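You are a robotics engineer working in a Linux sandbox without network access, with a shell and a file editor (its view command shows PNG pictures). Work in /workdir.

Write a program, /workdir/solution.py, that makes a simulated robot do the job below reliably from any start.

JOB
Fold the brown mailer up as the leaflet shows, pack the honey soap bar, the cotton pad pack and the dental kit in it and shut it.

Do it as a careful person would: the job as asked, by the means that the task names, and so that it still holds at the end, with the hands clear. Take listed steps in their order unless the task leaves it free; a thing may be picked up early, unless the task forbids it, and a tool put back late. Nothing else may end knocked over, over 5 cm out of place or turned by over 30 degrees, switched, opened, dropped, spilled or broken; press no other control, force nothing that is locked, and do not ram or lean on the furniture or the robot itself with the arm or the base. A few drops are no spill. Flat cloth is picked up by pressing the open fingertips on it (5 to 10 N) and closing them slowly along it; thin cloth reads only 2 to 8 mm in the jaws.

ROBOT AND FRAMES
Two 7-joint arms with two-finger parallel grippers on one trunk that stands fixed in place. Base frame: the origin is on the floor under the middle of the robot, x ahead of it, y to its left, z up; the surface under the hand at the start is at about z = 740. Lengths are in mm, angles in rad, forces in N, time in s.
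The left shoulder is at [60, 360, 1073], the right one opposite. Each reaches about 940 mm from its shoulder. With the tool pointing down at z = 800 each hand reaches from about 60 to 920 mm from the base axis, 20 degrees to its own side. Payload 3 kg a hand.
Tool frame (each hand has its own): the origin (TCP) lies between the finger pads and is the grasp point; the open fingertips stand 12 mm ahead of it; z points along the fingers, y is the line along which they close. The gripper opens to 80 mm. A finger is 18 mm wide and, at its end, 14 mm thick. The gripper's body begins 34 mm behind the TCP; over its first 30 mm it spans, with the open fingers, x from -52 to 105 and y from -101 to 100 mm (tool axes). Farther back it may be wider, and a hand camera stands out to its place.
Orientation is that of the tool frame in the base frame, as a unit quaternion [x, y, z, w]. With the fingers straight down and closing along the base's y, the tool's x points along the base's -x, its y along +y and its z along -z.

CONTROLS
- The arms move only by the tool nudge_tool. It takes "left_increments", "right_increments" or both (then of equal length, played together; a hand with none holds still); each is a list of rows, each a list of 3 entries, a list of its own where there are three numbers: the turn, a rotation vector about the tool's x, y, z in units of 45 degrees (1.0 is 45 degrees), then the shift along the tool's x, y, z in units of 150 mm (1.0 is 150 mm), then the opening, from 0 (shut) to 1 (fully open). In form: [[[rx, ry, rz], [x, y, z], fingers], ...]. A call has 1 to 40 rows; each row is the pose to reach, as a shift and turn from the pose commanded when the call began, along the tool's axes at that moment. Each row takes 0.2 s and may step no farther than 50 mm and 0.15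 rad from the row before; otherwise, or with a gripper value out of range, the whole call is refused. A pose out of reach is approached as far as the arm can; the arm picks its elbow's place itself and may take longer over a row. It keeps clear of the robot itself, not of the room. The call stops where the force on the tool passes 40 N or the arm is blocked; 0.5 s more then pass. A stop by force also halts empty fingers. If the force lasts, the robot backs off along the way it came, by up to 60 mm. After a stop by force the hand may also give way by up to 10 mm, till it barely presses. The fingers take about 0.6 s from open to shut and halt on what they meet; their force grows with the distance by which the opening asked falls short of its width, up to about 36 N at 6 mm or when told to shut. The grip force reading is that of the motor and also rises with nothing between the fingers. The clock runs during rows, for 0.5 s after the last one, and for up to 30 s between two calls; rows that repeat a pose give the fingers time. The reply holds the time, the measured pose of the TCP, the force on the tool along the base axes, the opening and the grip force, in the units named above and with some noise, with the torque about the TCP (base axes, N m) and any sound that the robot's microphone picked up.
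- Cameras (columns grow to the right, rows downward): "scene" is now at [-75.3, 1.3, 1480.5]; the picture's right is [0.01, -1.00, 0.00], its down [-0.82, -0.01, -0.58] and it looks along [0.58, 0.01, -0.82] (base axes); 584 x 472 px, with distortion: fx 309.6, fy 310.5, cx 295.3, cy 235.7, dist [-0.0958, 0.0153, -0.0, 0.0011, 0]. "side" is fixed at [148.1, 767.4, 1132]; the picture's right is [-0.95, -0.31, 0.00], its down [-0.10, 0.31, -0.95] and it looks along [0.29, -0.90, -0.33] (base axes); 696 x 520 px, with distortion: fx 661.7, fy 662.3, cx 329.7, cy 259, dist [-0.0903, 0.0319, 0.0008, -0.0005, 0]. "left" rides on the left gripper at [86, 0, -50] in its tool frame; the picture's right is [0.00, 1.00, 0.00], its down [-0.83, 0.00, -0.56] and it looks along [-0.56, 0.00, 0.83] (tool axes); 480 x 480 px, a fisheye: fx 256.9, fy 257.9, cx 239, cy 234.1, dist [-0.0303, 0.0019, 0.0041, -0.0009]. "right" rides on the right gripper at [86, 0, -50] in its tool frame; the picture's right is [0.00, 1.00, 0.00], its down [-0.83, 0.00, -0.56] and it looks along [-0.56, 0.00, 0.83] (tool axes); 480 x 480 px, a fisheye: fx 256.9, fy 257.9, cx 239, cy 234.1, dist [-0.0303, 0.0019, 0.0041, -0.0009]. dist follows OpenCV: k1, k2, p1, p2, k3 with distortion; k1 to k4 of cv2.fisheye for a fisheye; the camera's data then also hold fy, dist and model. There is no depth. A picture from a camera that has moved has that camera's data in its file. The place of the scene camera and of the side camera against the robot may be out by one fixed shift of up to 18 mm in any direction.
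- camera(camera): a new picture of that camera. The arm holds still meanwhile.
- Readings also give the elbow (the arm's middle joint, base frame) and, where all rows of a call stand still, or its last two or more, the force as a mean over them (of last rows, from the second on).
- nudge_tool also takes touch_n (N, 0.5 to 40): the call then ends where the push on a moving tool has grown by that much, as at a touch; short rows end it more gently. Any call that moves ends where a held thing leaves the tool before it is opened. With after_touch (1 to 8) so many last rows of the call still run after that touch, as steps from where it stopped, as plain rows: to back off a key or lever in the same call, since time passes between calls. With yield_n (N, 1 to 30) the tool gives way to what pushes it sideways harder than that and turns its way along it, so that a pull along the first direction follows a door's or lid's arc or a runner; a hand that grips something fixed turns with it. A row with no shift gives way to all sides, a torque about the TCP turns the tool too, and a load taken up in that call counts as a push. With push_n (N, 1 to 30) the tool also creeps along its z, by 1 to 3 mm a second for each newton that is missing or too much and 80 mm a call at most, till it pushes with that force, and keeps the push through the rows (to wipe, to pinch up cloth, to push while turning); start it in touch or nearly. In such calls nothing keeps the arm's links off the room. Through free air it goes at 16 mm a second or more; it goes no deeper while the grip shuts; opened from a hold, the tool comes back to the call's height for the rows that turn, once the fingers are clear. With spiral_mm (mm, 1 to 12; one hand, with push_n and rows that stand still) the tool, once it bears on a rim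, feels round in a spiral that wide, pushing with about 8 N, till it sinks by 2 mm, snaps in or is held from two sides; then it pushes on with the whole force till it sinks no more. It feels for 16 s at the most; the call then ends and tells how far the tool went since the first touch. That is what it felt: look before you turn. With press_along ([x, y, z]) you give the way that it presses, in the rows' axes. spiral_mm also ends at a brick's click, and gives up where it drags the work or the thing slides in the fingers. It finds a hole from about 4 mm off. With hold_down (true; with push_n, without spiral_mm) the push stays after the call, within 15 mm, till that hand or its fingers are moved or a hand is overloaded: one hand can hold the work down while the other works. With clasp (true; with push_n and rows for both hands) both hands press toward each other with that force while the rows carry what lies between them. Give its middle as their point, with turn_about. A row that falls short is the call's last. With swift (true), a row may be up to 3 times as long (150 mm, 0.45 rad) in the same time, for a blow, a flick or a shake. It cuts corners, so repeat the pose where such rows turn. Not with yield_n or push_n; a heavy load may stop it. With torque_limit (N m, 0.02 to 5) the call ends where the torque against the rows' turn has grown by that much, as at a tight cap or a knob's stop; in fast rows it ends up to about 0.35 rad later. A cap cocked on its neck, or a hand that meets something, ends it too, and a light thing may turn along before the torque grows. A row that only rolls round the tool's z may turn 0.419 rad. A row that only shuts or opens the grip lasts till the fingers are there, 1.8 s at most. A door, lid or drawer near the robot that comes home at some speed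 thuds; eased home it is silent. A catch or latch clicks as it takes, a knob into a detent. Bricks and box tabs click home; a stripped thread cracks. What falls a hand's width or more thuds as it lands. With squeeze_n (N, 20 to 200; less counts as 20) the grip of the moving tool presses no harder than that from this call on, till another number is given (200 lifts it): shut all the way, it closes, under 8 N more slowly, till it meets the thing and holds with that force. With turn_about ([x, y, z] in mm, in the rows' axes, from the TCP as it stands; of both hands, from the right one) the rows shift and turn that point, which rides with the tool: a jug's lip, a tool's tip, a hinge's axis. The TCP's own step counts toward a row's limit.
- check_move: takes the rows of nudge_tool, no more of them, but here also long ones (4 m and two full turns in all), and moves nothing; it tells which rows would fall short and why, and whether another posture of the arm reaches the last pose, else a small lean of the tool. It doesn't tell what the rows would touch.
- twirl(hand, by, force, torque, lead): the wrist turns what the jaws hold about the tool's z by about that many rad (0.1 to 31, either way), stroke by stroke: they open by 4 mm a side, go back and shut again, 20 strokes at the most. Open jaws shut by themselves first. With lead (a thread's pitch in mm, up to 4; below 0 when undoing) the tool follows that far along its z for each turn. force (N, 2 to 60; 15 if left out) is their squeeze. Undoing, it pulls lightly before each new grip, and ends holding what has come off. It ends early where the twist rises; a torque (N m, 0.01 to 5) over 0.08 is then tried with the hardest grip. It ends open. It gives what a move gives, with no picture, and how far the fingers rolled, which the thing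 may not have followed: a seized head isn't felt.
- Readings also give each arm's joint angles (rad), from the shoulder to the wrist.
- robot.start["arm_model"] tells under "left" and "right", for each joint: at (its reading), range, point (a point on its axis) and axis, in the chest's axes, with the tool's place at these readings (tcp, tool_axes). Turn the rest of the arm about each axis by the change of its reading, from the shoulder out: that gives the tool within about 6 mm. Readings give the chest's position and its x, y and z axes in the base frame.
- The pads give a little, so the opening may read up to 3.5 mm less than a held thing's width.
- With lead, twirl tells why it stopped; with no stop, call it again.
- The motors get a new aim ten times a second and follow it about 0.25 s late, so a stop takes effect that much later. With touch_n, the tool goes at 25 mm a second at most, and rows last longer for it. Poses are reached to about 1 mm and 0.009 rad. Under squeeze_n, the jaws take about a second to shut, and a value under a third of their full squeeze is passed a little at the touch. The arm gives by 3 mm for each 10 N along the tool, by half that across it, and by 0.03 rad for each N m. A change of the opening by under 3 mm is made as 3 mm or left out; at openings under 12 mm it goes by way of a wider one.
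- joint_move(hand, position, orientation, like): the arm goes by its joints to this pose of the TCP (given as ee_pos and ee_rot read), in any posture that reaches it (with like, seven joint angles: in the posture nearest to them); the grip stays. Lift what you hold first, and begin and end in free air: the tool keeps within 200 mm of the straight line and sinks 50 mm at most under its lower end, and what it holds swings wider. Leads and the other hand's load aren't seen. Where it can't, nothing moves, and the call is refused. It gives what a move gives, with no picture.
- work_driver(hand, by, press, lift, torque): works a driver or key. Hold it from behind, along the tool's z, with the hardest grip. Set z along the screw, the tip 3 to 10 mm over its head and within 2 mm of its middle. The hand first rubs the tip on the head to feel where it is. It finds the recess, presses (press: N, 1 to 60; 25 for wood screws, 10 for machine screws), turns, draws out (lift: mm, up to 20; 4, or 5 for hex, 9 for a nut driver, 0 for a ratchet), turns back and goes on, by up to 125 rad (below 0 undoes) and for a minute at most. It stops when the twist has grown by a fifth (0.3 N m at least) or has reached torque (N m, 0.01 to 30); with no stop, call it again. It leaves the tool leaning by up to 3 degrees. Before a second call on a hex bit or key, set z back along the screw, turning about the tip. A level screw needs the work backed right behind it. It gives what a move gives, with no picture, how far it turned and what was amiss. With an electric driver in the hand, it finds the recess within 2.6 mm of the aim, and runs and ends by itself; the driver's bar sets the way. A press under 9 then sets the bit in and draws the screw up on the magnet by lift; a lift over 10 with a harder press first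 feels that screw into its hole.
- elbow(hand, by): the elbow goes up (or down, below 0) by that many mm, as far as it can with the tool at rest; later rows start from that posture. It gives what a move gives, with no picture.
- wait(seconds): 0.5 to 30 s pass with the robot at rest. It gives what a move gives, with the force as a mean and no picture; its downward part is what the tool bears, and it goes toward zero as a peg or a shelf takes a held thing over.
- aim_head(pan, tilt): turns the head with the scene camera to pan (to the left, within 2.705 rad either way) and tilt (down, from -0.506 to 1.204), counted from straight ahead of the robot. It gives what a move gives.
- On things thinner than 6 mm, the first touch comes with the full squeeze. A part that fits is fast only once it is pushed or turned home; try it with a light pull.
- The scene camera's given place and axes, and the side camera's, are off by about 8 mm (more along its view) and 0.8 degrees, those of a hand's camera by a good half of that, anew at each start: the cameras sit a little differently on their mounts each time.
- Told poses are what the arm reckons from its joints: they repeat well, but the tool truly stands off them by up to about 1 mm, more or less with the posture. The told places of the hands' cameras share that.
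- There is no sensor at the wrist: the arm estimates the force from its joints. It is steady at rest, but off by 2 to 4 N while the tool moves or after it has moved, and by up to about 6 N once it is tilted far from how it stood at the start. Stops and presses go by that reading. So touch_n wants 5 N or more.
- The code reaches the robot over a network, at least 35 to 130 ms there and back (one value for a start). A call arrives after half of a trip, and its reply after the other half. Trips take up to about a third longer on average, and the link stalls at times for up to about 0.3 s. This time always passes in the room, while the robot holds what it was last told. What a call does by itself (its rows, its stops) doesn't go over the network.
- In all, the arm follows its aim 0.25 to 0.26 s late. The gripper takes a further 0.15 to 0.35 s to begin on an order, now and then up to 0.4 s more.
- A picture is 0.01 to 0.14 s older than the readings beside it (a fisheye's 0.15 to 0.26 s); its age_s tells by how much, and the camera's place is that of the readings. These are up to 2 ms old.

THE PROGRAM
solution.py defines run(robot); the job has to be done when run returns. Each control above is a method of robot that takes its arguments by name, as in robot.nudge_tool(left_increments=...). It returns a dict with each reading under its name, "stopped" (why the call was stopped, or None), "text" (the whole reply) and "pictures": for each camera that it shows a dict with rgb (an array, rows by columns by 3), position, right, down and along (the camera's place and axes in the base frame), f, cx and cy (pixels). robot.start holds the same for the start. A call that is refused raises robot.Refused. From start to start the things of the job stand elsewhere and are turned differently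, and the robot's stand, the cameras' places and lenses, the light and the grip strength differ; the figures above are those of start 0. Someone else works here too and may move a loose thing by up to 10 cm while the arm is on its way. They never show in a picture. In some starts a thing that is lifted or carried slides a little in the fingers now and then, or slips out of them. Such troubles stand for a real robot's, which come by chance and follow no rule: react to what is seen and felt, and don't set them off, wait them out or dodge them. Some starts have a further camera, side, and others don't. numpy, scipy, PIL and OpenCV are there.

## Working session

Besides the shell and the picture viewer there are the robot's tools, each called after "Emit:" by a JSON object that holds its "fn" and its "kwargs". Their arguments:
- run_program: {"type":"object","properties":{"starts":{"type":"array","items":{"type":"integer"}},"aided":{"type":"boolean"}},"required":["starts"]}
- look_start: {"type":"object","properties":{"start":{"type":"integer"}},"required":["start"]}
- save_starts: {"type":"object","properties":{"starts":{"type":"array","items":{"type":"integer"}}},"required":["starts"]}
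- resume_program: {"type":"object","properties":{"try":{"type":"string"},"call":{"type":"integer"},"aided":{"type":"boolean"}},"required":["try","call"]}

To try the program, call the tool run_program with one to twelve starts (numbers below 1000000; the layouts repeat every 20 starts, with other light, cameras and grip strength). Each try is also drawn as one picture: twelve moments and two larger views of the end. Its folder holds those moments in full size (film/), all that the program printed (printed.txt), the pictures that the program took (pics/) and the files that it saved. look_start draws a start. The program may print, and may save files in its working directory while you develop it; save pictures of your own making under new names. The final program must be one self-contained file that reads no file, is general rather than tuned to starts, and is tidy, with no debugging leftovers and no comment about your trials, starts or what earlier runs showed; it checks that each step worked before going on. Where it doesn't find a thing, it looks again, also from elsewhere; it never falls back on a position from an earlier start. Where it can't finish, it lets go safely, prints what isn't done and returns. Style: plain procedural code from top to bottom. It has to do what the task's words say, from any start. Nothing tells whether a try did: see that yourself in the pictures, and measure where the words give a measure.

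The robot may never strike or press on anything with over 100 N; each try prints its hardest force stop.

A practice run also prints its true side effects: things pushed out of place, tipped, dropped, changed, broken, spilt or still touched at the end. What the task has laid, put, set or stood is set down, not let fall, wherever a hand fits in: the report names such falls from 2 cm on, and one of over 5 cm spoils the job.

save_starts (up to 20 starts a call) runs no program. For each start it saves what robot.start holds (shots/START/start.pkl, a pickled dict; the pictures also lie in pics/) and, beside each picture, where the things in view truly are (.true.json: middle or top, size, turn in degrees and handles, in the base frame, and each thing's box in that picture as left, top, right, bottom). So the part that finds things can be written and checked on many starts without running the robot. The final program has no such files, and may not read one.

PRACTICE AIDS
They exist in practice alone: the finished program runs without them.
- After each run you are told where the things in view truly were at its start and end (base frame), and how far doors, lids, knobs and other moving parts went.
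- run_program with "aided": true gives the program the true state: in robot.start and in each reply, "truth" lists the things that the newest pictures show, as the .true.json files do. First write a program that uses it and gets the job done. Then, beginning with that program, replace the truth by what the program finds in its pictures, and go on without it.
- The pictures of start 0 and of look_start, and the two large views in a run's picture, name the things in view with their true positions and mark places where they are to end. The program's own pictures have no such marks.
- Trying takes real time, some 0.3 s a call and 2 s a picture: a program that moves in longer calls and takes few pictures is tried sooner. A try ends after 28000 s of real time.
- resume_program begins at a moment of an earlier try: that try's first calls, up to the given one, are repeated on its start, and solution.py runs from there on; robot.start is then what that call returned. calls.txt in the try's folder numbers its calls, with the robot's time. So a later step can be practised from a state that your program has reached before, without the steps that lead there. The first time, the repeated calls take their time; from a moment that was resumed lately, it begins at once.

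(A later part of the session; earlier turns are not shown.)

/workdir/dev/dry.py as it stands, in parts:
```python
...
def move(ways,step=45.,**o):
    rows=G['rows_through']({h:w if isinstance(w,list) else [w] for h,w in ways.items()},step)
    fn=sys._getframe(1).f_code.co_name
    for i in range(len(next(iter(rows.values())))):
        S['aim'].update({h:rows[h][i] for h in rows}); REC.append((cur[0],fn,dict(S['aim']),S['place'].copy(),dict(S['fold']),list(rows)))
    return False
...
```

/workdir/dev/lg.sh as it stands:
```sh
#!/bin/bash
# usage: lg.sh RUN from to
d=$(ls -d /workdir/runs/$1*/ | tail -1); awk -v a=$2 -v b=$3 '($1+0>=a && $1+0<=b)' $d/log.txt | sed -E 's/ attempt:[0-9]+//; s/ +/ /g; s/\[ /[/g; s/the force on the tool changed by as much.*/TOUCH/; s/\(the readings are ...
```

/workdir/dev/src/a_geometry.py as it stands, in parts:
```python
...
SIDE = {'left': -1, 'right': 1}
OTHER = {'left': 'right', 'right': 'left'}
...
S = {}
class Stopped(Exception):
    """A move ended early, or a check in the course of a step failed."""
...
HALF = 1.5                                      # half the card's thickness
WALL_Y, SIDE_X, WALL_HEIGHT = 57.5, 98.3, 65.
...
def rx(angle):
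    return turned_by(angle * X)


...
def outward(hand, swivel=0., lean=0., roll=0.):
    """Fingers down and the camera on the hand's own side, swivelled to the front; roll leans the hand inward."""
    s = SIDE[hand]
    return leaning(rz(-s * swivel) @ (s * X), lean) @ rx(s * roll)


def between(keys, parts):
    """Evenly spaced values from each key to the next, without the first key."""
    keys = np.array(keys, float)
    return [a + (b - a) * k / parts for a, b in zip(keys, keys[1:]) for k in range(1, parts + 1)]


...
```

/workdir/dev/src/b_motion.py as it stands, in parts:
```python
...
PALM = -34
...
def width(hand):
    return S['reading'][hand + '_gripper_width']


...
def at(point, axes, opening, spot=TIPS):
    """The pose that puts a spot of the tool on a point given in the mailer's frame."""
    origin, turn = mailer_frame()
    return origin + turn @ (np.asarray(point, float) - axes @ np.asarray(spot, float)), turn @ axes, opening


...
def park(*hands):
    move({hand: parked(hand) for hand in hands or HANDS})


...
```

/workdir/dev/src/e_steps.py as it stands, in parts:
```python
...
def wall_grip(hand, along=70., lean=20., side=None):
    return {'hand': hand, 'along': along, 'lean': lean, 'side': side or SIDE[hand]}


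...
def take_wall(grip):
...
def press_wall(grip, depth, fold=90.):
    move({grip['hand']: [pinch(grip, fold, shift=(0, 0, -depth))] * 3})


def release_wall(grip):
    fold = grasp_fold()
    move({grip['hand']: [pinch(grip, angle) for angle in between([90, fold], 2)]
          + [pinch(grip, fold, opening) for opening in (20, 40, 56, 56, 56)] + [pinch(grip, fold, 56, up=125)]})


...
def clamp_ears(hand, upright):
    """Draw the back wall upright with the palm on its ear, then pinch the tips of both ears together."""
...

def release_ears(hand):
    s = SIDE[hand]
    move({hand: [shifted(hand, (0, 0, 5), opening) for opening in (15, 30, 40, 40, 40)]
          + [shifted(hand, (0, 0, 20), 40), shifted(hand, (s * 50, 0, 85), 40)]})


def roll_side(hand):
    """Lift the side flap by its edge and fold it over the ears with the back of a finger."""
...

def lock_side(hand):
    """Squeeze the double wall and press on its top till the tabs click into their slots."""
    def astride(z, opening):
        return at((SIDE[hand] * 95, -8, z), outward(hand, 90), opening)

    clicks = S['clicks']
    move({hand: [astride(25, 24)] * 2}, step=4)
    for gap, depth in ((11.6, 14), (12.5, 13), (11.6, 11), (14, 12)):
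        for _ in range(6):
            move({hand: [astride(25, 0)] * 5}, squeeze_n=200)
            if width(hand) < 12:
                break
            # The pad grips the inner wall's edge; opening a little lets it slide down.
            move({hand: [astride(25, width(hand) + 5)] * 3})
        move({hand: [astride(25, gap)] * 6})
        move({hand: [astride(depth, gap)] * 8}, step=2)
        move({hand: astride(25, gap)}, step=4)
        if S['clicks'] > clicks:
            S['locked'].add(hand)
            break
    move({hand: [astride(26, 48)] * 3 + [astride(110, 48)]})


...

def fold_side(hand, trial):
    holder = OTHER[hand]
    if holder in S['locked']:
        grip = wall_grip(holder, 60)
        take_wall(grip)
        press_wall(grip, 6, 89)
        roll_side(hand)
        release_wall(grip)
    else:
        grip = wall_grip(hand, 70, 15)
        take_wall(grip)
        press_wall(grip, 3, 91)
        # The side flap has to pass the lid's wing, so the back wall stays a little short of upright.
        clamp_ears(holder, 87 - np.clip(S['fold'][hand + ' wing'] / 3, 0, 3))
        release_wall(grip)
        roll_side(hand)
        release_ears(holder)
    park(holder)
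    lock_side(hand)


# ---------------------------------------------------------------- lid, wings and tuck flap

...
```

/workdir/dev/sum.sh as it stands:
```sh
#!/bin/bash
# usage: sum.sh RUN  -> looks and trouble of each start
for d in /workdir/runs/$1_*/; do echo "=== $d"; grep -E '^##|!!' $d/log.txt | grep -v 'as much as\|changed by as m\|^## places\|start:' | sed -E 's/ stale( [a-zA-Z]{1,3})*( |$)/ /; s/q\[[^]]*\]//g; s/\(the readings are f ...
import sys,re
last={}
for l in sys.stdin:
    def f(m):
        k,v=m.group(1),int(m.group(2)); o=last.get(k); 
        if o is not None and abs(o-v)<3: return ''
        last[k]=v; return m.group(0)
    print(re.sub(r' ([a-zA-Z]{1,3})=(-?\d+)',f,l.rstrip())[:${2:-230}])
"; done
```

```bash
cd /workdir; dev/sum.sh 066 200
```

```text
=== /workdir/runs/066_start10/
L3 c38 t75 fold up the front wall: F=69 M[472, -48] y-88 t0
L4 c63 t161 fold up the back wall: B=65 M[490, -171] y-86 t0
L5 c85 t230 fold in the right ears: rfe=93 rbe=94 M[490, -170] y-86 t0
L6 c107 t301 fold in the left ears: B=68 lfe=95 lbe=94 M[491, -172] y-86 t0
L7 c121 t334 crease the right side: ro=30 M[491, -172] y-86 t0
141 t389 lock_side:811 fold_side:840 |r [94 -8 25] F[2 2 -2] w12 F=82 B=82 lfe=85 lbe=86 rfe=90 rbe=90 ro=90 rt=63 ri=114 M[497, -172] y-86 t0 !! stopped in row 3 (right hand): the held thing left the
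146 t398 lock_side:811 fold_side:840 |r [95 -8 25] F[0 1 -1] w13 M[497, -173] y-86 t0 !! stopped in row 3 (right hand): the held thing left the tool; the commanded pose is now the measured one
L8 c161 t422 lock the right side: F=68 B=79 rfe=86 ro=52 rt=36 ri=71 M[497, -174] y-86 t0
173 t457 roll_side:791 fold_side:837 |l [-97 3 9] F[-1 0 0] w0 |r [108 -8 27] F[2 1 0] w80 F=82 B=84 lfe=101 lbe=116 rfe=93 rbe=94 ro=88 M[494, -128] y-85 t0 !! stopped in row 21 (left hand): the held
L9 c200 t510 lock the right side: F=66 B=77 lfe=94 lbe=93 ro=52 rt=33 M[495, -93] y-88 t0
212 t544 roll_side:791 fold_side:837 |l [-106 10 8] F[-6 1 2] w4 |r [112 -7 47] F[5 1 -2] w79 F=69 B=90 lbe=121 rbe=110 ro=91 rt=36 ri=68 M[497, -56, 743] y-87 t1 !! stopped in row 20 (right hand): th
## lock the right side: stopped in row 20 (right hand): the force on the tool passed its limit at 41 N
L10 c222 t561 lock the right side: B=78 lbe=94 rfe=83 rbe=94 ro=52 ri=71 M[500, -19] y-89 t0
## Not done: lock the right side, and the steps after it.
=== /workdir/runs/066_start12/
L3 c38 t72 fold up the front wall: F=71 M[475, -120] y143 t0
L4 c50 t101 turn the mailer: M[430, -128] y-86 t0
L5 c76 t187 fold up the back wall: F=67 B=66 M[491, -169] y-86 t0
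L6 c98 t255 fold in the right ears: rfe=92 rbe=94 M[491, -166] y-86 t0
L7 c120 t326 fold in the left ears: lfe=93 lbe=93 M[493, -169] y-86 t0
L8 c134 t360 crease the right side: B=69 ro=30 M[493, -171] y-86 t0
161 t428 lock_side:810 fold_side:840 |r [95 -7 24] F[1 0 3] w10 F=82 B=83 lfe=85 lbe=78 rbe=90 ro=90 rt=69 ri=110 M[497, -171] y-86 t0 !! stopped in row 8 (right hand): the force on the tool passed it
## lock the right side: stopped in row 8 (right hand): the force on the tool passed its limit at 41 N
L9 c171 t443 lock the right side: M[497, -171] y-86 t0
L10 c209 t526 lock the right side: F=67 B=80 lfe=90 lbe=86 rfe=85 ro=52 rt=48 ri=60 M[499, -174] y-86 t0
L11 c247 t611 lock the right side: B=76 lfe=93 lbe=93 rfe=90 rbe=94 rt=43 ri=64 M[496, -100] y-89 t0
## Not done: lock the right side, and the steps after it.
=== /workdir/runs/066_start18/
L3 c38 t77 fold up the front wall: F=69 M[507, -161] y-86 t0
L4 c63 t159 fold up the back wall: B=64 M[491, -171] y-86 t0
L5 c85 t228 fold in the right ears: rfe=93 rbe=95 M[491, -170] y-86 t0
L6 c107 t299 fold in the left ears: B=67 lfe=94 lbe=93 M[493, -172] y-86 t0
L7 c121 t332 crease the right side: ro=30 M[492, -173] y-86 t0
133 t369 roll_side:791 fold_side:837 |l [-99 4 9] F[3 0 0] w3 |r [100 -6 38] F[-2 2 4] w80 B=91 lfe=87 lbe=90 rfe=89 ro=89 rt=33 ri=96 M[492, -169] y-87 t0 !! stopped in row 23 (right hand): the force
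## lock the right side: stopped in row 23 (right hand): the force on the tool passed its limit at 41 N
L8 c143 t387 lock the right side: B=79 rfe=86 ro=50 rt=28 ri=53 M[491, -177] y-86 t0
170 t456 lock_side:810 fold_side:840 |r [94 -8 25] F[1 -3 4] w12 B=75 lfe=94 lbe=93 rfe=90 ro=83 rt=38 ri=58 M[489, -134] y-86 t0 !! stopped in row 8 (right hand): the force on the tool passed its lim
## lock the right side: stopped in row 8 (right hand): the force on the tool passed its limit at 41 N
L9 c180 t471 lock the right side: B=72 rfe=93 ro=51 rt=28 ri=53 M[483, -132] y-87 t0
L10 c190 t487 move the mailer: M[490, -170] y-86 t0
L11 c228 t574 lock the right side: M[478, -119] y-89 t0
## Not done: lock the right side, and the steps after it.
=== /workdir/runs/066_start2/
19 t23 slide_flat:563 |r [4 46 4] F[2 -2 -1] w80 M[406, -292] y-85 t0 !! stopped in row 3 (right hand): the force on the tool passed its limit at 40 N
## slide the mailer within reach: stopped in row 3 (right hand): the force on the tool passed its limit at 40 N
L3 c29 t37 slide the mailer within reach: M[406, -292] y-85 t0 soap[-370 141 13]y9t0 pad[-370 58 12]y3t0 kit[-372 -17 12]y-3t0
33 t45 slide_flat:563 |r [3 44 4] F[2 0 -2] w80 M[409, -291] y-85 t0 !! stopped in row 3 (right hand): the force on the tool passed its limit at 40 N
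## slide the mailer within reach: stopped in row 3 (right hand): the force on the tool passed its limit at 40 N
L4 c43 t60 slide the mailer within reach: M[409, -291] y-85 t0 soap[-369 138 13]y9t0 pad[-370 54 12]y3t0 kit[-371 -20 12]y-3t0
47 t68 slide_flat:563 |r [3 44 4] F[0 -1 -1] w80 M[409, -291] y-85 t0 !! stopped in row 2 (right hand): the force on the tool passed its limit at 40 N
## slide the mailer within reach: stopped in row 2 (right hand): the force on the tool passed its limit at 40 N
L5 c57 t82 slide the mailer within reach: M[409, -291] y-85 t0 soap[-369 138 13]y9t0 pad[-370 54 12]y3t0 kit[-371 -20 12]y-3t0
61 t90 slide_flat:563 |r [-2 56 4] F[1 -1 1] w80 M[416, -287] y-84 t0 !! stopped in row 4 (right hand): the force on the tool passed its limit at 40 N
## slide the mailer within reach: stopped in row 4 (right hand): the force on the tool passed its limit at 40 N
L6 c71 t104 slide the mailer within reach: M[416, -287] y-84 t0 soap[-364 137 13]y8t0 pad[-365 53 12]y2t0 kit[-368 -21 12]y-4t0
L7 c93 t165 fold up the front wall: F=69 M[418, -287] y-84 t0
L8 c118 t247 fold up the back wall: B=66 M[490, -259] y-86 t0
L9 c141 t318 fold in the right ears: rfe=93 rbe=94 M[490, -258] y-86 t0
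L10 c163 t390 fold in the left ears: lfe=94 lbe=93 M[490, -260] y-86 t0
L11 c177 t423 crease the right side: ro=31 M[491, -261] y-86 t0
208 t507 lock_side:810 fold_side:840 |r [95 -8 24] F[0 -1 2] w13 F=82 B=82 lfe=86 lbe=80 rfe=90 rbe=90 ro=90 rt=71 ri=104 M[493, -263] y-86 t0 !! stopped in row 10 (right hand): the force on the tool 
## lock the right side: stopped in row 10 (right hand): the force on the tool passed its limit at 40 N
L12 c219 t523 lock the right side: ri=109 M[492, -261] y-86 t0
238 t573 lock_side:810 fold_side:840 |r [94 -8 22] F[2 -5 20] w12 lfe=89 lbe=83 rt=86 ri=94 M[495, -261] y-86 t0 !! heard: click, click
L13 c245 t580 lock the right side: F=87 B=88 M[495, -261] y-86 t0
L14 c257 t608 crease the left side: F=90 lo=24 M[496, -262] y-86 t0
271 t646 lock_side:810 fold_side:840 |l [-95 -8 22] F[-5 -2 16] w12 lbe=90 lo=90 lt=89 li=90 M[495, -261] y-86 t0 !! heard: click, click
L15 c278 t653 lock the left side: M[495, -261] y-86 t0
L16 c295 t694 bend the lid back: L=-42 T=52 M[420, -230] y-86 t0 soap[-312 116 13]y10t0 pad[-310 33 12]y4t0 kit[-311 -41 12]y-2t0
L18 c311 t725 pack the honey soap bar: M[420, -230] y-86 t0 soap[-35 33 12]y1t0 pad[-310 33 12]y4t0 kit[-311 -41 12]y-2t0
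L20 c326 t753 pack the cotton pad pack: M[422, -227] y-85 t0 soap[-35 33 12]y1t0 pad[39 33 11]y0t0 kit[-309 -38 12]y-3t0
L22 c341 t779 pack the dental kit: M[420, -227] y-85 t0 soap[-35 33 12]y1t0 pad[39 33 11]y0t0 kit[-4 -13 11]y1t0
L23 c352 t798 move the mailer: M[440, -131] y-86 t0
L24 c365 t836 fold the right wing: T=42 rg=92 M[438, -131] y-86 t0
L25 c378 t874 fold the left wing: lg=93 M[438, -130] y-86 t0
L26 c391 t920 raise the lid: B=91 L=5 T=68 M[436, -128] y-86 t0 soap[-36 27 12]y0t0 pad[39 25 11]y-1t0 kit[-3 -12 11]y0t0
395 t934 shut_lid:948 |r [-1 -45 87] F[1 -1 2] w80 L=58 M[430, -128] y-87 t0 !! stopped in row 6 (right hand): the force on the tool passed its limit at 40 N
## put the tuck flap in: stopped in row 6 (right hand): the force on the tool passed its limit at 40 N
L27 c405 t948 put the tuck flap in: L=30 M[406, -130] y-86 t0
L28 c416 t969 put the tuck flap in: L=48 T=55 M[409, -131] y-88 t0
L29 c427 t990 put the tuck flap in: M[426, -130] y-89 t0
## Not done: put the tuck flap in, and the steps after it.
=== /workdir/runs/066_start3/
L3 c38 t78 fold up the front wall: F=69 M[558, -254] y-83 t0
L4 c63 t161 fold up the back wall: B=65 M[500, -240] y-81 t0
L5 c85 t228 fold in the right ears: rfe=93 rbe=94 M[499, -238] y-81 t0
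L6 c107 t297 fold in the left ears: B=68 lfe=92 lbe=95 M[500, -240] y-81 t0
L7 c120 t327 crease the right side: ro=31 M[501, -242] y-81 t0
147 t397 lock_side:810 fold_side:840 |r [95 -6 25] F[2 0 2] w11 F=83 B=83 lfe=85 lbe=81 rfe=90 rbe=90 ro=90 rt=70 ri=108 M[508, -242] y-81 t0 !! stopped in row 9 (right hand): the force on the tool pa
## lock the right side: stopped in row 9 (right hand): the force on the tool passed its limit at 44 N
L8 c158 t413 lock the right side: M[508, -242] y-81 t0
189 t488 lock_side:810 fold_side:840 |r [93 -9 22] F[2 -4 26] w14 lfe=89 lbe=86 rt=88 ri=93 M[510, -241] y-81 t0 !! heard: click, click
L9 c196 t496 lock the right side: F=87 B=88 M[510, -242] y-81 t0
L10 c208 t523 crease the left side: F=90 lo=31 M[510, -242] y-81 t0
222 t562 lock_side:810 fold_side:840 |l [-94 -8 22] F[-5 0 15] w12 lbe=90 lo=90 lt=89 li=90 M[509, -242] y-81 t0 !! heard: click, click
L11 c229 t569 lock the left side: M[508, -242] y-81 t0
L12 c246 t609 bend the lid back: L=-42 T=52 M[489, -179] y-86 t0 soap[-243 254 13]y11t0 pad[-241 170 12]y5t0 kit[-239 96 12]y-1t0
L14 c262 t642 pack the honey soap bar: M[489, -179] y-86 t0 soap[-34 31 12]y1t0 pad[-241 170 12]y5t0 kit[-239 96 12]y-1t0
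L16 c277 t670 pack the cotton pad pack: M[489, -176] y-86 t0 soap[-34 30 12]y1t0 pad[40 31 11]y0t0 kit[-236 96 12]y-1t0
L18 c292 t696 pack the dental kit: M[487, -176] y-86 t0 soap[-34 31 12]y1t0 pad[40 32 11]y0t0 kit[-5 -12 11]y0t0
L19 c303 t715 move the mailer: M[480, -130] y-86 t0
L20 c316 t753 fold the right wing: T=41 rg=92 M[478, -130] y-86 t0
L21 c329 t791 fold the left wing: lg=94 M[477, -130] y-86 t0
L22 c342 t836 raise the lid: B=91 L=5 T=67 M[475, -127] y-86 t0 soap[-34 32 12]y2t0 pad[42 26 11]y-3t0 kit[-4 -11 11]y-1t0
348 t855 shut_lid:949 |r [0 -44 87] F[0 2 0] w80 L=58 T=64 M[471, -129] y-87 t0 !! stopped in row 2 (right hand): the force on the tool passed its limit at 44 N
## put the tuck flap in: stopped in row 2 (right hand): the force on the tool passed its limit at 44 N
L23 c358 t868 put the tuck flap in: L=30 M[447, -130] y-86 t0
L24 c369 t889 put the tuck flap in: L=48 T=54 M[456, -131] y-87 t0
L25 c380 t910 put the tuck flap in: M[478, -130] y-87 t0
## Not done: put the tuck flap in, and the steps after it.
=== /workdir/runs/066_start7/
L3 c38 t75 fold up the front wall: F=70 M[586, -200] y142 t0
L4 c50 t104 turn the mailer: M[450, -226] y-86 t0
L5 c76 t189 fold up the back wall: B=66 M[510, -231] y-86 t0
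L6 c98 t259 fold in the right ears: rfe=94 rbe=94 M[510, -229] y-86 t0
L7 c120 t329 fold in the left ears: lfe=94 lbe=94 M[510, -232] y-86 t0
L8 c133 t360 crease the right side: B=69 ro=30 M[510, -234] y-86 t0
160 t431 lock_side:810 fold_side:840 |r [95 -6 25] F[1 -1 4] w11 F=82 B=82 lfe=88 lbe=86 rfe=90 rbe=90 ro=90 rt=69 ri=108 M[519, -234] y-86 t0 !! stopped in row 8 (right hand): the force on the tool p
## lock the right side: stopped in row 8 (right hand): the force on the tool passed its limit at 42 N
L9 c171 t447 lock the right side: F=68 B=75 rfe=87 ro=51 rt=40 ri=66 M[514, -232] y-88 t0
183 t480 roll_side:791 fold_side:837 |l [-98 3 6] F[-2 -1 2] w0 |r [110 -8 51] F[3 -1 -1] w80 B=87 lfe=94 lbe=114 rfe=93 rbe=95 ro=89 rt=43 ri=70 M[520, -188, 743] y-86 t1 !! stopped in row 16 (left h
L10 c210 t534 lock the right side: B=76 lbe=94 rfe=90 ro=52 rt=40 ri=60 M[525, -175] y-87 t0
L11 c220 t554 move the mailer: B=73 M[510, -232] y-86 t0
232 t588 roll_side:791 fold_side:837 |l [-98 3 6] F[-2 0 0] w0 |r [109 -8 52] F[2 -1 0] w80 F=71 B=88 lbe=112 ro=88 rt=37 ri=79 M[514, -186, 743] y-85 t1 !! stopped in row 16 (left hand): the held thi
L12 c259 t641 lock the right side: F=67 B=77 lbe=94 ro=52 rt=40 ri=65 M[515, -174] y-86 t0
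## Not done: lock the right side, and the steps after it.
```

```bash
cd /workdir; f(){ dev/lg.sh $1 $2 $3 300 | sed -E 's/q\[[^]]*\]//g; s/ fold_side:[0-9]+//; s/ +/ /g; s/M\[.*t0//'; }; f 066_start12 135 161; echo; f 066_start2 220 240; echo; f 066_start18 124 133
```

```text
135 t363 take_wall:501 |r [68 -65 35] F[1 0 -2] w56 F=67 B=69 lfe=93 lbe=93 rfe=91 rbe=94 ro=30  
136 t365 take_wall:502 |r [67 -65 35] F[1 0 -2] w3 F=78 B=68 lfe=93 lbe=93 rfe=91 rbe=94 ro=30  
137 t367 take_wall:505 |r [67 -58 36] F[1 1 0] w3 F=90 B=68 lfe=93 lbe=93 rfe=91 rbe=94 ro=30  
138 t368 press_wall:509 |r [67 -57 36] F[1 0 7] w3 F=91 B=68 lfe=93 lbe=93 rfe=91 rbe=94 ro=30  
139 t372 clamp_ears:755 |l [-99 27 28] F[-1 0 0] w40 |r [67 -57 36] F[2 -1 6] w3 F=91 B=68 lfe=93 lbe=93 rfe=91 rbe=94 ro=30  
140 t374 clamp_ears:757 |l [-98 28 21] F[-1 -2 6] w40 |r [67 -57 36] F[1 0 6] w3 F=91 B=69 lfe=93 lbe=94 rfe=91 rbe=94 ro=30  
141 t377 clamp_ears:758 |l [-98 2 9] F[0 -1 4] w40 |r [67 -57 36] F[1 0 6] w3 F=91 B=92 lfe=93 lbe=93 rfe=91 rbe=94 ro=30  
142 t378 clamp_ears:759 |l [-97 2 9] F[3 -1 4] w3 |r [67 -57 36] F[1 0 6] w3 F=91 B=92 lfe=88 lbe=88 rfe=91 rbe=94 ro=30  
143 t382 release_wall:514 |l [-97 3 10] F[-1 -2 9] w3 |r [68 -81 113] F[1 1 -1] w56 F=87 B=90 lfe=89 lbe=89 rfe=91 rbe=94 ro=30  
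144 t387 roll_side:785 |l [-98 3 10] F[0 -1 7] w3 |r [255 -9 51] F[0 0 -2] w50 F=87 B=90 lfe=88 lbe=89 rfe=91 rbe=94 ro=30  
145 t392 roll_side:786 |l [-99 4 9] F[-2 1 6] w3 |r [154 -8 95] F[2 -2 0] w78 F=87 B=91 lfe=91 lbe=91 rfe=91 rbe=94 ro=82 rt=7 ri=6  
146 t397 roll_side:791 |l [-99 4 9] F[-2 1 6] w3 |r [107 -8 16] F[-1 -1 0] w79 F=87 B=91 lfe=91 lbe=91 rfe=90 rbe=90 ro=89 rt=98 ri=59  
147 t398 roll_side:792 |l [-96 2 9] F[5 -1 5] w3 |r [95 -8 22] F[-2 -2 4] w28 F=88 B=91 lfe=85 lbe=85 rfe=89 rbe=90 ro=89 rt=96 ri=66  
148 t402 release_ears:766 |l [-149 3 91] F[-1 0 0] w40 |r [96 -8 22] F[0 -3 5] w28 F=85 B=91 lfe=85 lbe=78 rfe=89 rbe=89 ro=89 rt=95 ri=67  
149 t405 park:280 |r [96 -8 22] F[0 -3 4] w28 F=85 B=85 lfe=85 lbe=78 rfe=89 rbe=89 ro=89 rt=95 ri=67  
150 t406 lock_side:801 |r [95 -9 25] F[1 0 0] w23 F=85 B=85 lfe=85 lbe=78 rfe=89 rbe=89 ro=89 rt=94 ri=69  
151 t408 lock_side:804 |r [95 -9 25] F[1 1 0] w9 F=82 B=82 lfe=85 lbe=78 rfe=90 rbe=90 ro=90 rt=70 ri=110  
152 t410 lock_side:809 |r [95 -9 25] F[2 1 0] w11 F=82 B=82 lfe=85 lbe=78 rfe=90 rbe=90 ro=90 rt=69 ri=108  
153 t413 lock_side:810 |r [95 -8 24] F[5 -7 29] w11 F=83 B=83 lfe=85 lbe=78 rfe=90 rbe=90 ro=90 rt=70 ri=108  
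154 t414 lock_side:811 |r [95 -8 25] F[1 0 1] w11 F=83 B=83 lfe=85 lbe=78 rfe=90 rbe=90 ro=90 rt=70 ri=108  
155 t416 lock_side:804 |r [95 -8 25] F[1 0 0] w9 F=83 B=83 lfe=85 lbe=78 rfe=90 rbe=90 ro=90 rt=70 ri=110  
156 t418 lock_side:809 |r [95 -8 25] F[1 0 0] w13 F=82 B=82 lfe=85 lbe=78 rfe=90 rbe=90 ro=90 rt=71 ri=104  
157 t421 lock_side:810 |r [95 -8 24] F[6 -8 32] w13 F=82 B=82 lfe=85 lbe=78 rfe=90 rbe=90 ro=90 rt=71 ri=104  
158 t422 lock_side:811 |r [96 -8 24] F[1 -1 2] w13 F=82 B=82 lfe=85 lbe=78 rfe=90 rbe=90 ro=90 rt=71 ri=104  
159 t424 lock_side:804 |r [95 -8 24] F[0 -1 0] w9 F=82 B=82 lfe=85 lbe=78 rfe=90 rbe=90 ro=90 rt=68 ri=112  
160 t426 lock_side:809 |r [95 -8 24] F[1 -1 0] w10 F=82 B=82 lfe=85 lbe=78 rfe=90 rbe=90 ro=90 rt=69 ri=109  
161 t428 lock_side:810 |r [95 -7 24] F[1 0 3] w10 F=82 B=83 lfe=85 lbe=78 rfe=90 rbe=90 ro=90 rt=69 ri=110  !! stopped in row 8 (right hand): the force on the tool passed its limit at 41 N 

220 t526 take_wall:501 |r [67 -57 36] F[2 0 -1] w56 F=82 B=82 lfe=86 lbe=80 rfe=90 rbe=90 ro=90 rt=70 ri=109  
221 t528 take_wall:502 |r [67 -57 36] F[2 0 -1] w3 F=90 B=82 lfe=86 lbe=80 rfe=90 rbe=90 ro=90 rt=70 ri=109  
222 t529 take_wall:505 |r [67 -57 36] F[2 0 -1] w3 F=90 B=82 lfe=86 lbe=80 rfe=90 rbe=90 ro=90 rt=70 ri=109  
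223 t530 press_wall:509 |r [67 -57 36] F[2 -1 5] w3 F=91 B=82 lfe=86 lbe=80 rfe=90 rbe=90 ro=90 rt=70 ri=109  
224 t534 clamp_ears:755 |l [-98 12 23] F[0 0 -3] w40 |r [67 -57 36] F[3 -1 6] w3 F=91 B=82 lfe=86 lbe=80 rfe=90 rbe=90 ro=90 rt=70 ri=108  
225 t536 clamp_ears:757 |l [-99 12 14] F[-3 -2 3] w40 |r [67 -57 36] F[3 0 6] w3 F=91 B=82 lfe=86 lbe=80 rfe=90 rbe=90 ro=90 rt=70 ri=108  
226 t539 clamp_ears:758 |l [-98 2 9] F[-1 2 2] w40 |r [67 -57 36] F[3 -1 6] w3 F=91 B=82 lfe=86 lbe=80 rfe=90 rbe=90 ro=90 rt=70 ri=108  
227 t540 clamp_ears:759 |l [-97 2 9] F[0 1 4] w3 |r [67 -57 36] F[3 -1 6] w3 F=91 B=82 lfe=87 lbe=87 rfe=90 rbe=90 ro=90 rt=70 ri=108  
228 t544 release_wall:514 |l [-98 2 9] F[-1 1 5] w3 |r [67 -58 115] F[1 -2 -2] w56 F=91 B=91 lfe=89 lbe=89 rfe=90 rbe=90 ro=90 rt=70 ri=108  
229 t549 roll_side:785 |l [-98 2 9] F[-2 2 5] w3 |r [187 -8 38] F[2 -1 -3] w80 F=91 B=91 lfe=89 lbe=90 rfe=90 rbe=90 ro=90 rt=70 ri=108  
230 t552 roll_side:786 |l [-98 2 9] F[-2 2 6] w3 |r [152 -8 47] F[2 -1 0] w80 F=91 B=91 lfe=89 lbe=90 rfe=90 rbe=90 ro=90 rt=70 ri=108  
231 t557 roll_side:791 |l [-98 2 9] F[-2 2 5] w3 |r [108 -8 18] F[1 -3 4] w80 F=91 B=91 lfe=89 lbe=90 rfe=90 rbe=90 ro=90 rt=70 ri=108  
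232 t558 roll_side:792 |l [-98 2 9] F[0 2 5] w3 |r [96 -8 20] F[4 -1 0] w28 F=91 B=91 lfe=89 lbe=89 rfe=90 rbe=90 ro=90 rt=76 ri=103  
233 t561 release_ears:766 |l [-149 3 92] F[-1 1 1] w40 |r [96 -9 20] F[2 -1 1] w28 F=83 B=91 lfe=89 lbe=83 rfe=90 rbe=90 ro=90 rt=75 ri=104  
234 t564 park:280 |r [96 -9 20] F[2 -2 2] w28 F=83 B=83 lfe=89 lbe=83 rfe=90 rbe=90 ro=90 rt=75 ri=104  
235 t566 lock_side:801 |r [95 -8 26] F[2 -1 -2] w25 F=83 B=83 lfe=89 lbe=83 rfe=90 rbe=90 ro=90 rt=76 ri=103  
236 t568 lock_side:804 |r [95 -8 26] F[2 -1 -1] w9 F=83 B=83 lfe=89 lbe=83 rfe=90 rbe=90 ro=90 rt=76 ri=104  
237 t570 lock_side:809 |r [95 -8 26] F[2 -1 -1] w12 F=83 B=83 lfe=89 lbe=83 rfe=90 rbe=90 ro=90 rt=76 ri=103  
238 t573 lock_side:810 |r [94 -8 22] F[2 -5 20] w12 F=84 B=84 lfe=89 lbe=83 rfe=90 rbe=90 ro=90 rt=86 ri=94  !! heard: click, click
239 t574 lock_side:811 |r [95 -8 25] F[2 0 -3] w12 F=87 B=88 lfe=89 lbe=83 rfe=90 rbe=90 ro=90 rt=88 ri=92  
240 t576 lock_side:815 |r [95 -8 110] F[2 -1 -1] w48 F=87 B=88 lfe=89 lbe=83 rfe=90 rbe=90 ro=90 rt=88 ri=92  

124 t339 take_wall:505 |r [67 -59 37] F[1 -1 3] w3 F=90 B=68 lfe=94 lbe=93 rfe=92 rbe=94 ro=30  
125 t340 press_wall:509 |r [67 -58 37] F[3 -4 11] w3 F=91 B=68 lfe=94 lbe=93 rfe=92 rbe=94 ro=30  
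126 t344 clamp_ears:755 |l [-99 27 28] F[1 2 -1] w40 |r [67 -58 37] F[2 -3 11] w3 F=91 B=68 lfe=94 lbe=93 rfe=92 rbe=94 ro=30  
127 t346 clamp_ears:757 |l [-97 27 21] F[1 0 4] w40 |r [67 -58 37] F[2 -3 11] w3 F=91 B=68 lfe=94 lbe=94 rfe=92 rbe=94 ro=30  
128 t349 clamp_ears:758 |l [-98 2 9] F[2 0 2] w40 |r [67 -58 37] F[2 -3 11] w3 F=91 B=91 lfe=94 lbe=93 rfe=92 rbe=94 ro=30  
129 t350 clamp_ears:759 |l [-97 2 9] F[3 -2 5] w3 |r [67 -58 37] F[2 -3 11] w3 F=91 B=90 lfe=87 lbe=87 rfe=92 rbe=94 ro=30  
130 t354 release_wall:514 |l [-97 3 9] F[2 0 4] w3 |r [68 -82 113] F[0 0 1] w56 F=68 B=91 lfe=87 lbe=88 rfe=92 rbe=94 ro=30  
131 t358 roll_side:785 |l [-98 3 9] F[1 0 5] w3 |r [255 -10 52] F[2 -1 0] w50 F=68 B=91 lfe=87 lbe=89 rfe=92 rbe=94 ro=30  
132 t364 roll_side:786 |l [-99 4 9] F[0 1 3] w3 |r [155 -10 95] F[4 -2 0] w80 F=68 B=91 lfe=87 lbe=91 rfe=92 rbe=94 ro=82 rt=6 ri=6  
133 t369 roll_side:791 |l [-99 4 9] F[3 0 0] w3 |r [100 -6 38] F[-2 2 4] w80 F=68 B=91 lfe=87 lbe=90 rfe=89 rbe=95 ro=89 rt=33 ri=96  !! stopped in row 23 (right hand): the force on the tool passed its limit at 41 N 
```

```bash
cd /workdir; f(){ dev/lg.sh $1 $2 $3 300 | sed -E 's/q\[[^]]*\]//g; s/ fold_side:[0-9]+//; s/ +/ /g; s/M\[.*t0//'; }; grep -n "def clamp_ears" -A20 runs/065_start18/solution.py | grep -n "move\|first"; grep "clamp_ears\|roll_side\|lock_side\|release_ears" runs/065_start18/log.txt | head -30 | sed -E 's/q\[[^]]*\]//g; s/ fold_side:[0-9]+//; s/ +/ /g; s/M\[.*t0//; s/ attempt:[0-9]+//; s/\[ /[/g'
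```

```text
9:718-    first = S['fold']['back'] - 4
10:719-    move({hand: [at((s * 200, 0, 130), outward(hand, 90), 40), at((s * 98, 15, 85), outward(hand, 90), 40),
11:720-                 on_ear(first, 6)]})
12:721-    move({hand: [on_ear(first, -3.5)] * 2}, step=2)
13:722-    move({hand: [on_ear(back, -3.5) for back in between([first, 91], 10)]}, step=3)
14:723-    move({hand: [on_ear(90, -5, 0)] * 5}, squeeze_n=200)
21:730-    move({hand: [shifted(hand, (0, 0, 5), opening) for opening in (15, 30, 40, 40, 40)]
124 t330 clamp_ears:719 |l [-97 27 27] F[2 0 -2] w40 |r [67 -56 35] F[2 -3 9] w3 F=91 B=68 lfe=93 lbe=93 rfe=92 rbe=85 ro=29 rg=9  
125 t332 clamp_ears:721 |l [-97 27 20] F[1 1 3] w40 |r [67 -57 35] F[2 -2 7] w3 F=91 B=69 lfe=93 lbe=94 rfe=92 rbe=85 ro=29 rg=9  
126 t337 clamp_ears:722 |l [-98 0 8] F[2 5 3] w40 |r [67 -57 35] F[2 -2 8] w3 F=91 B=90 lfe=93 lbe=92 rfe=92 rbe=85 ro=29 rg=9  
127 t338 clamp_ears:723 |l [-97 0 8] F[2 2 6] w3 |r [67 -57 35] F[2 -2 7] w3 F=91 B=89 lfe=88 lbe=87 rfe=92 rbe=85 ro=29 rg=9  
129 t347 roll_side:746 |l [-96 0 9] F[3 0 9] w3 |r [256 -8 50] F[1 0 0] w50 F=84 B=88 lfe=90 lbe=90 rfe=92 rbe=85 ro=29 rg=9  
130 t351 roll_side:747 |l [-97 0 9] F[2 1 9] w3 |r [154 -8 96] F[3 -1 0] w80 F=84 B=88 lfe=90 lbe=90 rfe=92 rbe=89 ro=83 rt=7 ri=6 rg=9  
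131 t356 roll_side:748 |l [-97 0 9] F[2 1 7] w3 |r [107 -8 17] F[0 -2 4] w80 F=84 B=88 lfe=91 lbe=91 rfe=90 rbe=89 ro=89 rt=90 ri=63 rg=9  
132 t358 roll_side:749 |l [-96 0 9] F[4 2 7] w3 |r [95 -8 21] F[-2 -1 2] w29 F=84 B=88 lfe=88 lbe=88 rfe=89 rbe=89 ro=89 rt=85 ri=81 rg=9  
133 t361 release_ears:730 |l [-148 0 90] F[3 1 -2] w40 |r [96 -8 22] F[1 -2 5] w28 F=84 B=88 lfe=86 lbe=82 rfe=89 rbe=89 ro=89 rt=86 ri=77 rg=9  
135 t365 lock_side:758 |r [95 -8 24] F[0 -1 0] w22 F=84 B=84 lfe=86 lbe=82 rfe=89 rbe=89 ro=89 rt=86 ri=79 rg=9  
136 t367 lock_side:761 |r [95 -7 24] F[0 -1 0] w9 F=82 B=83 lfe=86 lbe=82 rfe=90 rbe=90 ro=90 rt=69 ri=111 rg=9  
137 t370 lock_side:766 |r [95 -7 24] F[0 -1 0] w9 F=82 B=82 lfe=86 lbe=82 rfe=90 rbe=90 ro=90 rt=69 ri=111 rg=9  
138 t373 lock_side:767 |r [95 -7 24] F[2 -8 25] w9 F=82 B=83 lfe=86 lbe=82 rfe=90 rbe=90 ro=90 rt=71 ri=109 rg=9  
139 t374 lock_side:768 |r [94 -7 24] F[0 -1 -2] w9 F=83 B=83 lfe=86 lbe=82 rfe=90 rbe=90 ro=90 rt=71 ri=109 rg=9  
140 t376 lock_side:761 |r [95 -7 24] F[0 -1 -1] w9 F=83 B=83 lfe=86 lbe=82 rfe=90 rbe=90 ro=90 rt=71 ri=109 rg=9  
141 t377 lock_side:766 |r [95 -8 24] F[0 -1 -1] w11 F=83 B=83 lfe=86 lbe=82 rfe=90 rbe=90 ro=90 rt=71 ri=108 rg=9  
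142 t380 lock_side:767 |r [94 -7 22] F[0 -7 24] w12 F=83 B=84 lfe=86 lbe=82 rfe=90 rbe=90 ro=90 rt=81 ri=98 rg=9  !! heard: click, click
143 t382 lock_side:768 |r [95 -7 24] F[1 -1 -2] w11 F=87 B=88 lfe=86 lbe=82 rfe=90 rbe=90 ro=90 rt=84 ri=96 rg=9  
144 t384 lock_side:772 |r [95 -8 110] F[1 -1 2] w48 F=87 B=88 lfe=86 lbe=82 rfe=90 rbe=90 ro=90 rt=84 ri=96 rg=9  
166 t426 roll_side:746 |l [-255 -8 53] F[1 1 -2] w49 |r [56 -58 36] F[2 -1 20] w3 F=90 B=88 lfe=87 lbe=86 lo=30 rfe=90 rbe=90 ro=90 rt=83 ri=96 rg=9 M[497, -172, 742] y-86 t1 
167 t430 roll_side:747 |l [-154 -8 96] F[2 1 -2] w80 |r [56 -58 36] F[2 -1 19] w3 F=89 B=88 lfe=89 lbe=86 lo=84 lt=6 li=6 rfe=90 rbe=90 ro=90 rt=83 ri=96 rg=9  
168 t436 roll_side:748 |l [-107 -9 17] F[2 1 1] w80 |r [56 -58 36] F[3 -2 19] w3 F=89 B=88 lfe=90 lbe=90 lo=89 lt=98 li=53 rfe=90 rbe=90 ro=90 rt=83 ri=96 rg=9  
169 t437 roll_side:749 |l [-94 -10 22] F[6 -1 0] w29 |r [53 -58 36] F[-4 0 16] w3 F=89 B=88 lfe=90 lbe=89 lo=89 lt=97 li=65 rfe=90 rbe=90 ro=90 rt=83 ri=96 rg=9  
172 t444 lock_side:758 |l [-95 -8 26] F[2 1 -1] w21 F=89 B=88 lfe=90 lbe=90 lo=89 lt=90 li=74 rfe=90 rbe=90 ro=90 rt=83 ri=96 rg=9 M[498, -166, 742] y-86 t1 !! stopped in row 3 (left hand): the held thing left the tool; the commanded pose is now the measured one
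173 t446 lock_side:758 |l [-95 -8 25] F[1 1 -2] w24 F=89 B=88 lfe=90 lbe=90 lo=89 lt=93 li=68 rfe=90 rbe=90 ro=90 rt=83 ri=96 rg=9  
174 t448 lock_side:761 |l [-95 -8 26] F[1 1 -1] w20 F=89 B=88 lfe=90 lbe=90 lo=90 lt=85 li=80 rfe=90 rbe=90 ro=90 rt=83 ri=96 rg=9  
175 t450 lock_side:765 |l [-95 -8 24] F[1 1 -2] w23 F=89 B=88 lfe=90 lbe=89 lo=89 lt=90 li=72 rfe=90 rbe=90 ro=90 rt=83 ri=96 rg=9  
176 t452 lock_side:761 |l [-95 -8 25] F[1 1 0] w18 F=89 B=88 lfe=90 lbe=90 lo=90 lt=79 li=89 rfe=90 rbe=90 ro=90 rt=83 ri=96 rg=9  
177 t454 lock_side:765 |l [-95 -8 25] F[0 1 -2] w22 F=89 B=88 lfe=89 lbe=89 lo=89 lt=86 li=79 rfe=90 rbe=90 ro=90 rt=83 ri=96 rg=9  
178 t456 lock_side:761 |l [-95 -8 25] F[1 1 -1] w9 F=88 B=88 lfe=90 lbe=90 lo=90 lt=74 li=106 rfe=90 rbe=90 ro=90 rt=83 ri=96 rg=9  
```

```bash
cd /workdir
python3 - <<'E'
p='dev/src/e_steps.py'; s=open(p).read()
a=s.index('def clamp_ears'); b=s.index('def release_ears')
s=s[:a]+'''def clamp_ears(hand):
    """Draw the back wall upright with the palm on its ear, then pinch the tips of both ears together."""
    s, axes = SIDE[hand], outward(hand, 90, 0, -6)

    def on_ear(back, lift, opening=40.):
        point = rx(back) @ (0, 54.2, 40.5) + (s * 103, WALL_Y - 17, HALF + lift)
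        return at(point, axes, opening, (0, 0, PALM))

    first = S['fold']['back'] - 4
    move({hand: [at((s * 200, 0, 130), axes, 40), at((s * 103, 15, 85), axes, 40), on_ear(first, 6)]})
    move({hand: [on_ear(first, -3.5)] * 2}, step=2)
    move({hand: [on_ear(back, -3.5) for back in between([first, 91], 10)]}, step=3)
    move({hand: [on_ear(90, -5, 0)] * 5}, squeeze_n=200)
    if not 1.5 < width(hand) < 9:
        raise Stopped('the ears are not between the fingers')


'''+s[b:]
s=s.replace('''def lock_side(hand):
    """Squeeze the double wall and press on its top till the tabs click into their slots."""
    def astride(z, opening):
        return at((SIDE[hand] * 95, -8, z), outward(hand, 90), opening)
''','''def lock_side(hand, roll):
    """Squeeze the double wall and press on its top till the tabs click into their slots."""
    def astride(z, opening):
        return at((SIDE[hand] * (95 + roll / 6), -12, z), outward(hand, 90, 0, roll), opening)
''')
a=s.index('def fold_side'); b=s.index('# ---------------------------------------------------------------- lid, wings')
s=s[:a]+'''def fold_side(hand, trial):
    holder = OTHER[hand]
    if holder in S['locked']:
        grip = wall_grip(holder, 60)
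        take_wall(grip)
        press_wall(grip, 6, 89)
        roll_side(hand)
        release_wall(grip)
        park(holder)
        lock_side(hand, 0)
    else:
        grip = wall_grip(hand, 70, 15)
        take_wall(grip)
        press_wall(grip, 3, 91)
        clamp_ears(holder)
        release_wall(grip)
        roll_side(hand)
        lock_side(hand, -6)
        release_ears(holder)


'''+s[b:]
open(p,'w').write(s)
E
cat dev/x.py; sed -n '133,136p' runs/066_start12/calls.txt | cut -c1-150; grep -n "LOOK8\|^13[0-4] " runs/066_start12/log.txt | cut -c1-120
```

```text
import time
def fold_box():
    pass
def q(tag,h='right'):
    r=S['reading']; say(tag,h,np.round(r[h+'_joint angles'],2).tolist(),r[h+'_elbow'],r[h+'_wrist_force'])
def survey():
    say('wall',time.time())
    from_truth(); S['table']=800.; S['place']=np.array([490,-170,-86.]); S['fold'].update(front=69,back=66)
    park(); q('park')
    position, axes, _ = S['aim']['right']
    note(S['robot'].joint_move(hand='right', position=position.tolist(), like=[1.17,-.87,-1.15,2.5,-.83,1.24,-.68], orientation=Rotation.from_matrix(axes).as_quat().tolist()))
    S['aim']['right'] = (*measured('right'), 80); q('out')
    park('right'); q('park')
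    move({'right':inner_finger('right',134,-85,32)}); q('a')
    move({'right':rear_finger('right',139,85,40,28)}); q('b')
    move({'right':inner_finger('right',168,70,36,24)}); q('c')
    move({'right':pinch(wall_grip('right'),78,56)}); q('d')
    wait(5); q('w')
    park('right'); q('park')
    note(S['robot'].elbow(hand='left',by=-60)); q('elbow','left')
    move({'left':pinch(wall_grip('left'),78,56)}); q('d','left')
    park('left'); q('park','left')
    say('wall',time.time())
    raise ValueError
133 359.9 s camera
134 360.0 s camera
135 363.3 s nudge_tool
136 365.3 s nudge_tool
112:130 t359 park:280 F=67 B=69 lfe=93 lbe=93 rfe=91 rbe=94 ro=30 M[493, -171, 741] y-86 t0 
113:131 t360 park:280 look:1182 F=67 B=69 lfe=93 lbe=93 rfe=91 rbe=94 ro=30 M[493, -171, 741] y-86 t0 
114:## LOOK8 c134 t360 crease the right side: F=67 B=69 lfe=93 lbe=93 rfe=91 rbe=94 ro=30 M[493, -171, 741] y-86 t0 stal
```

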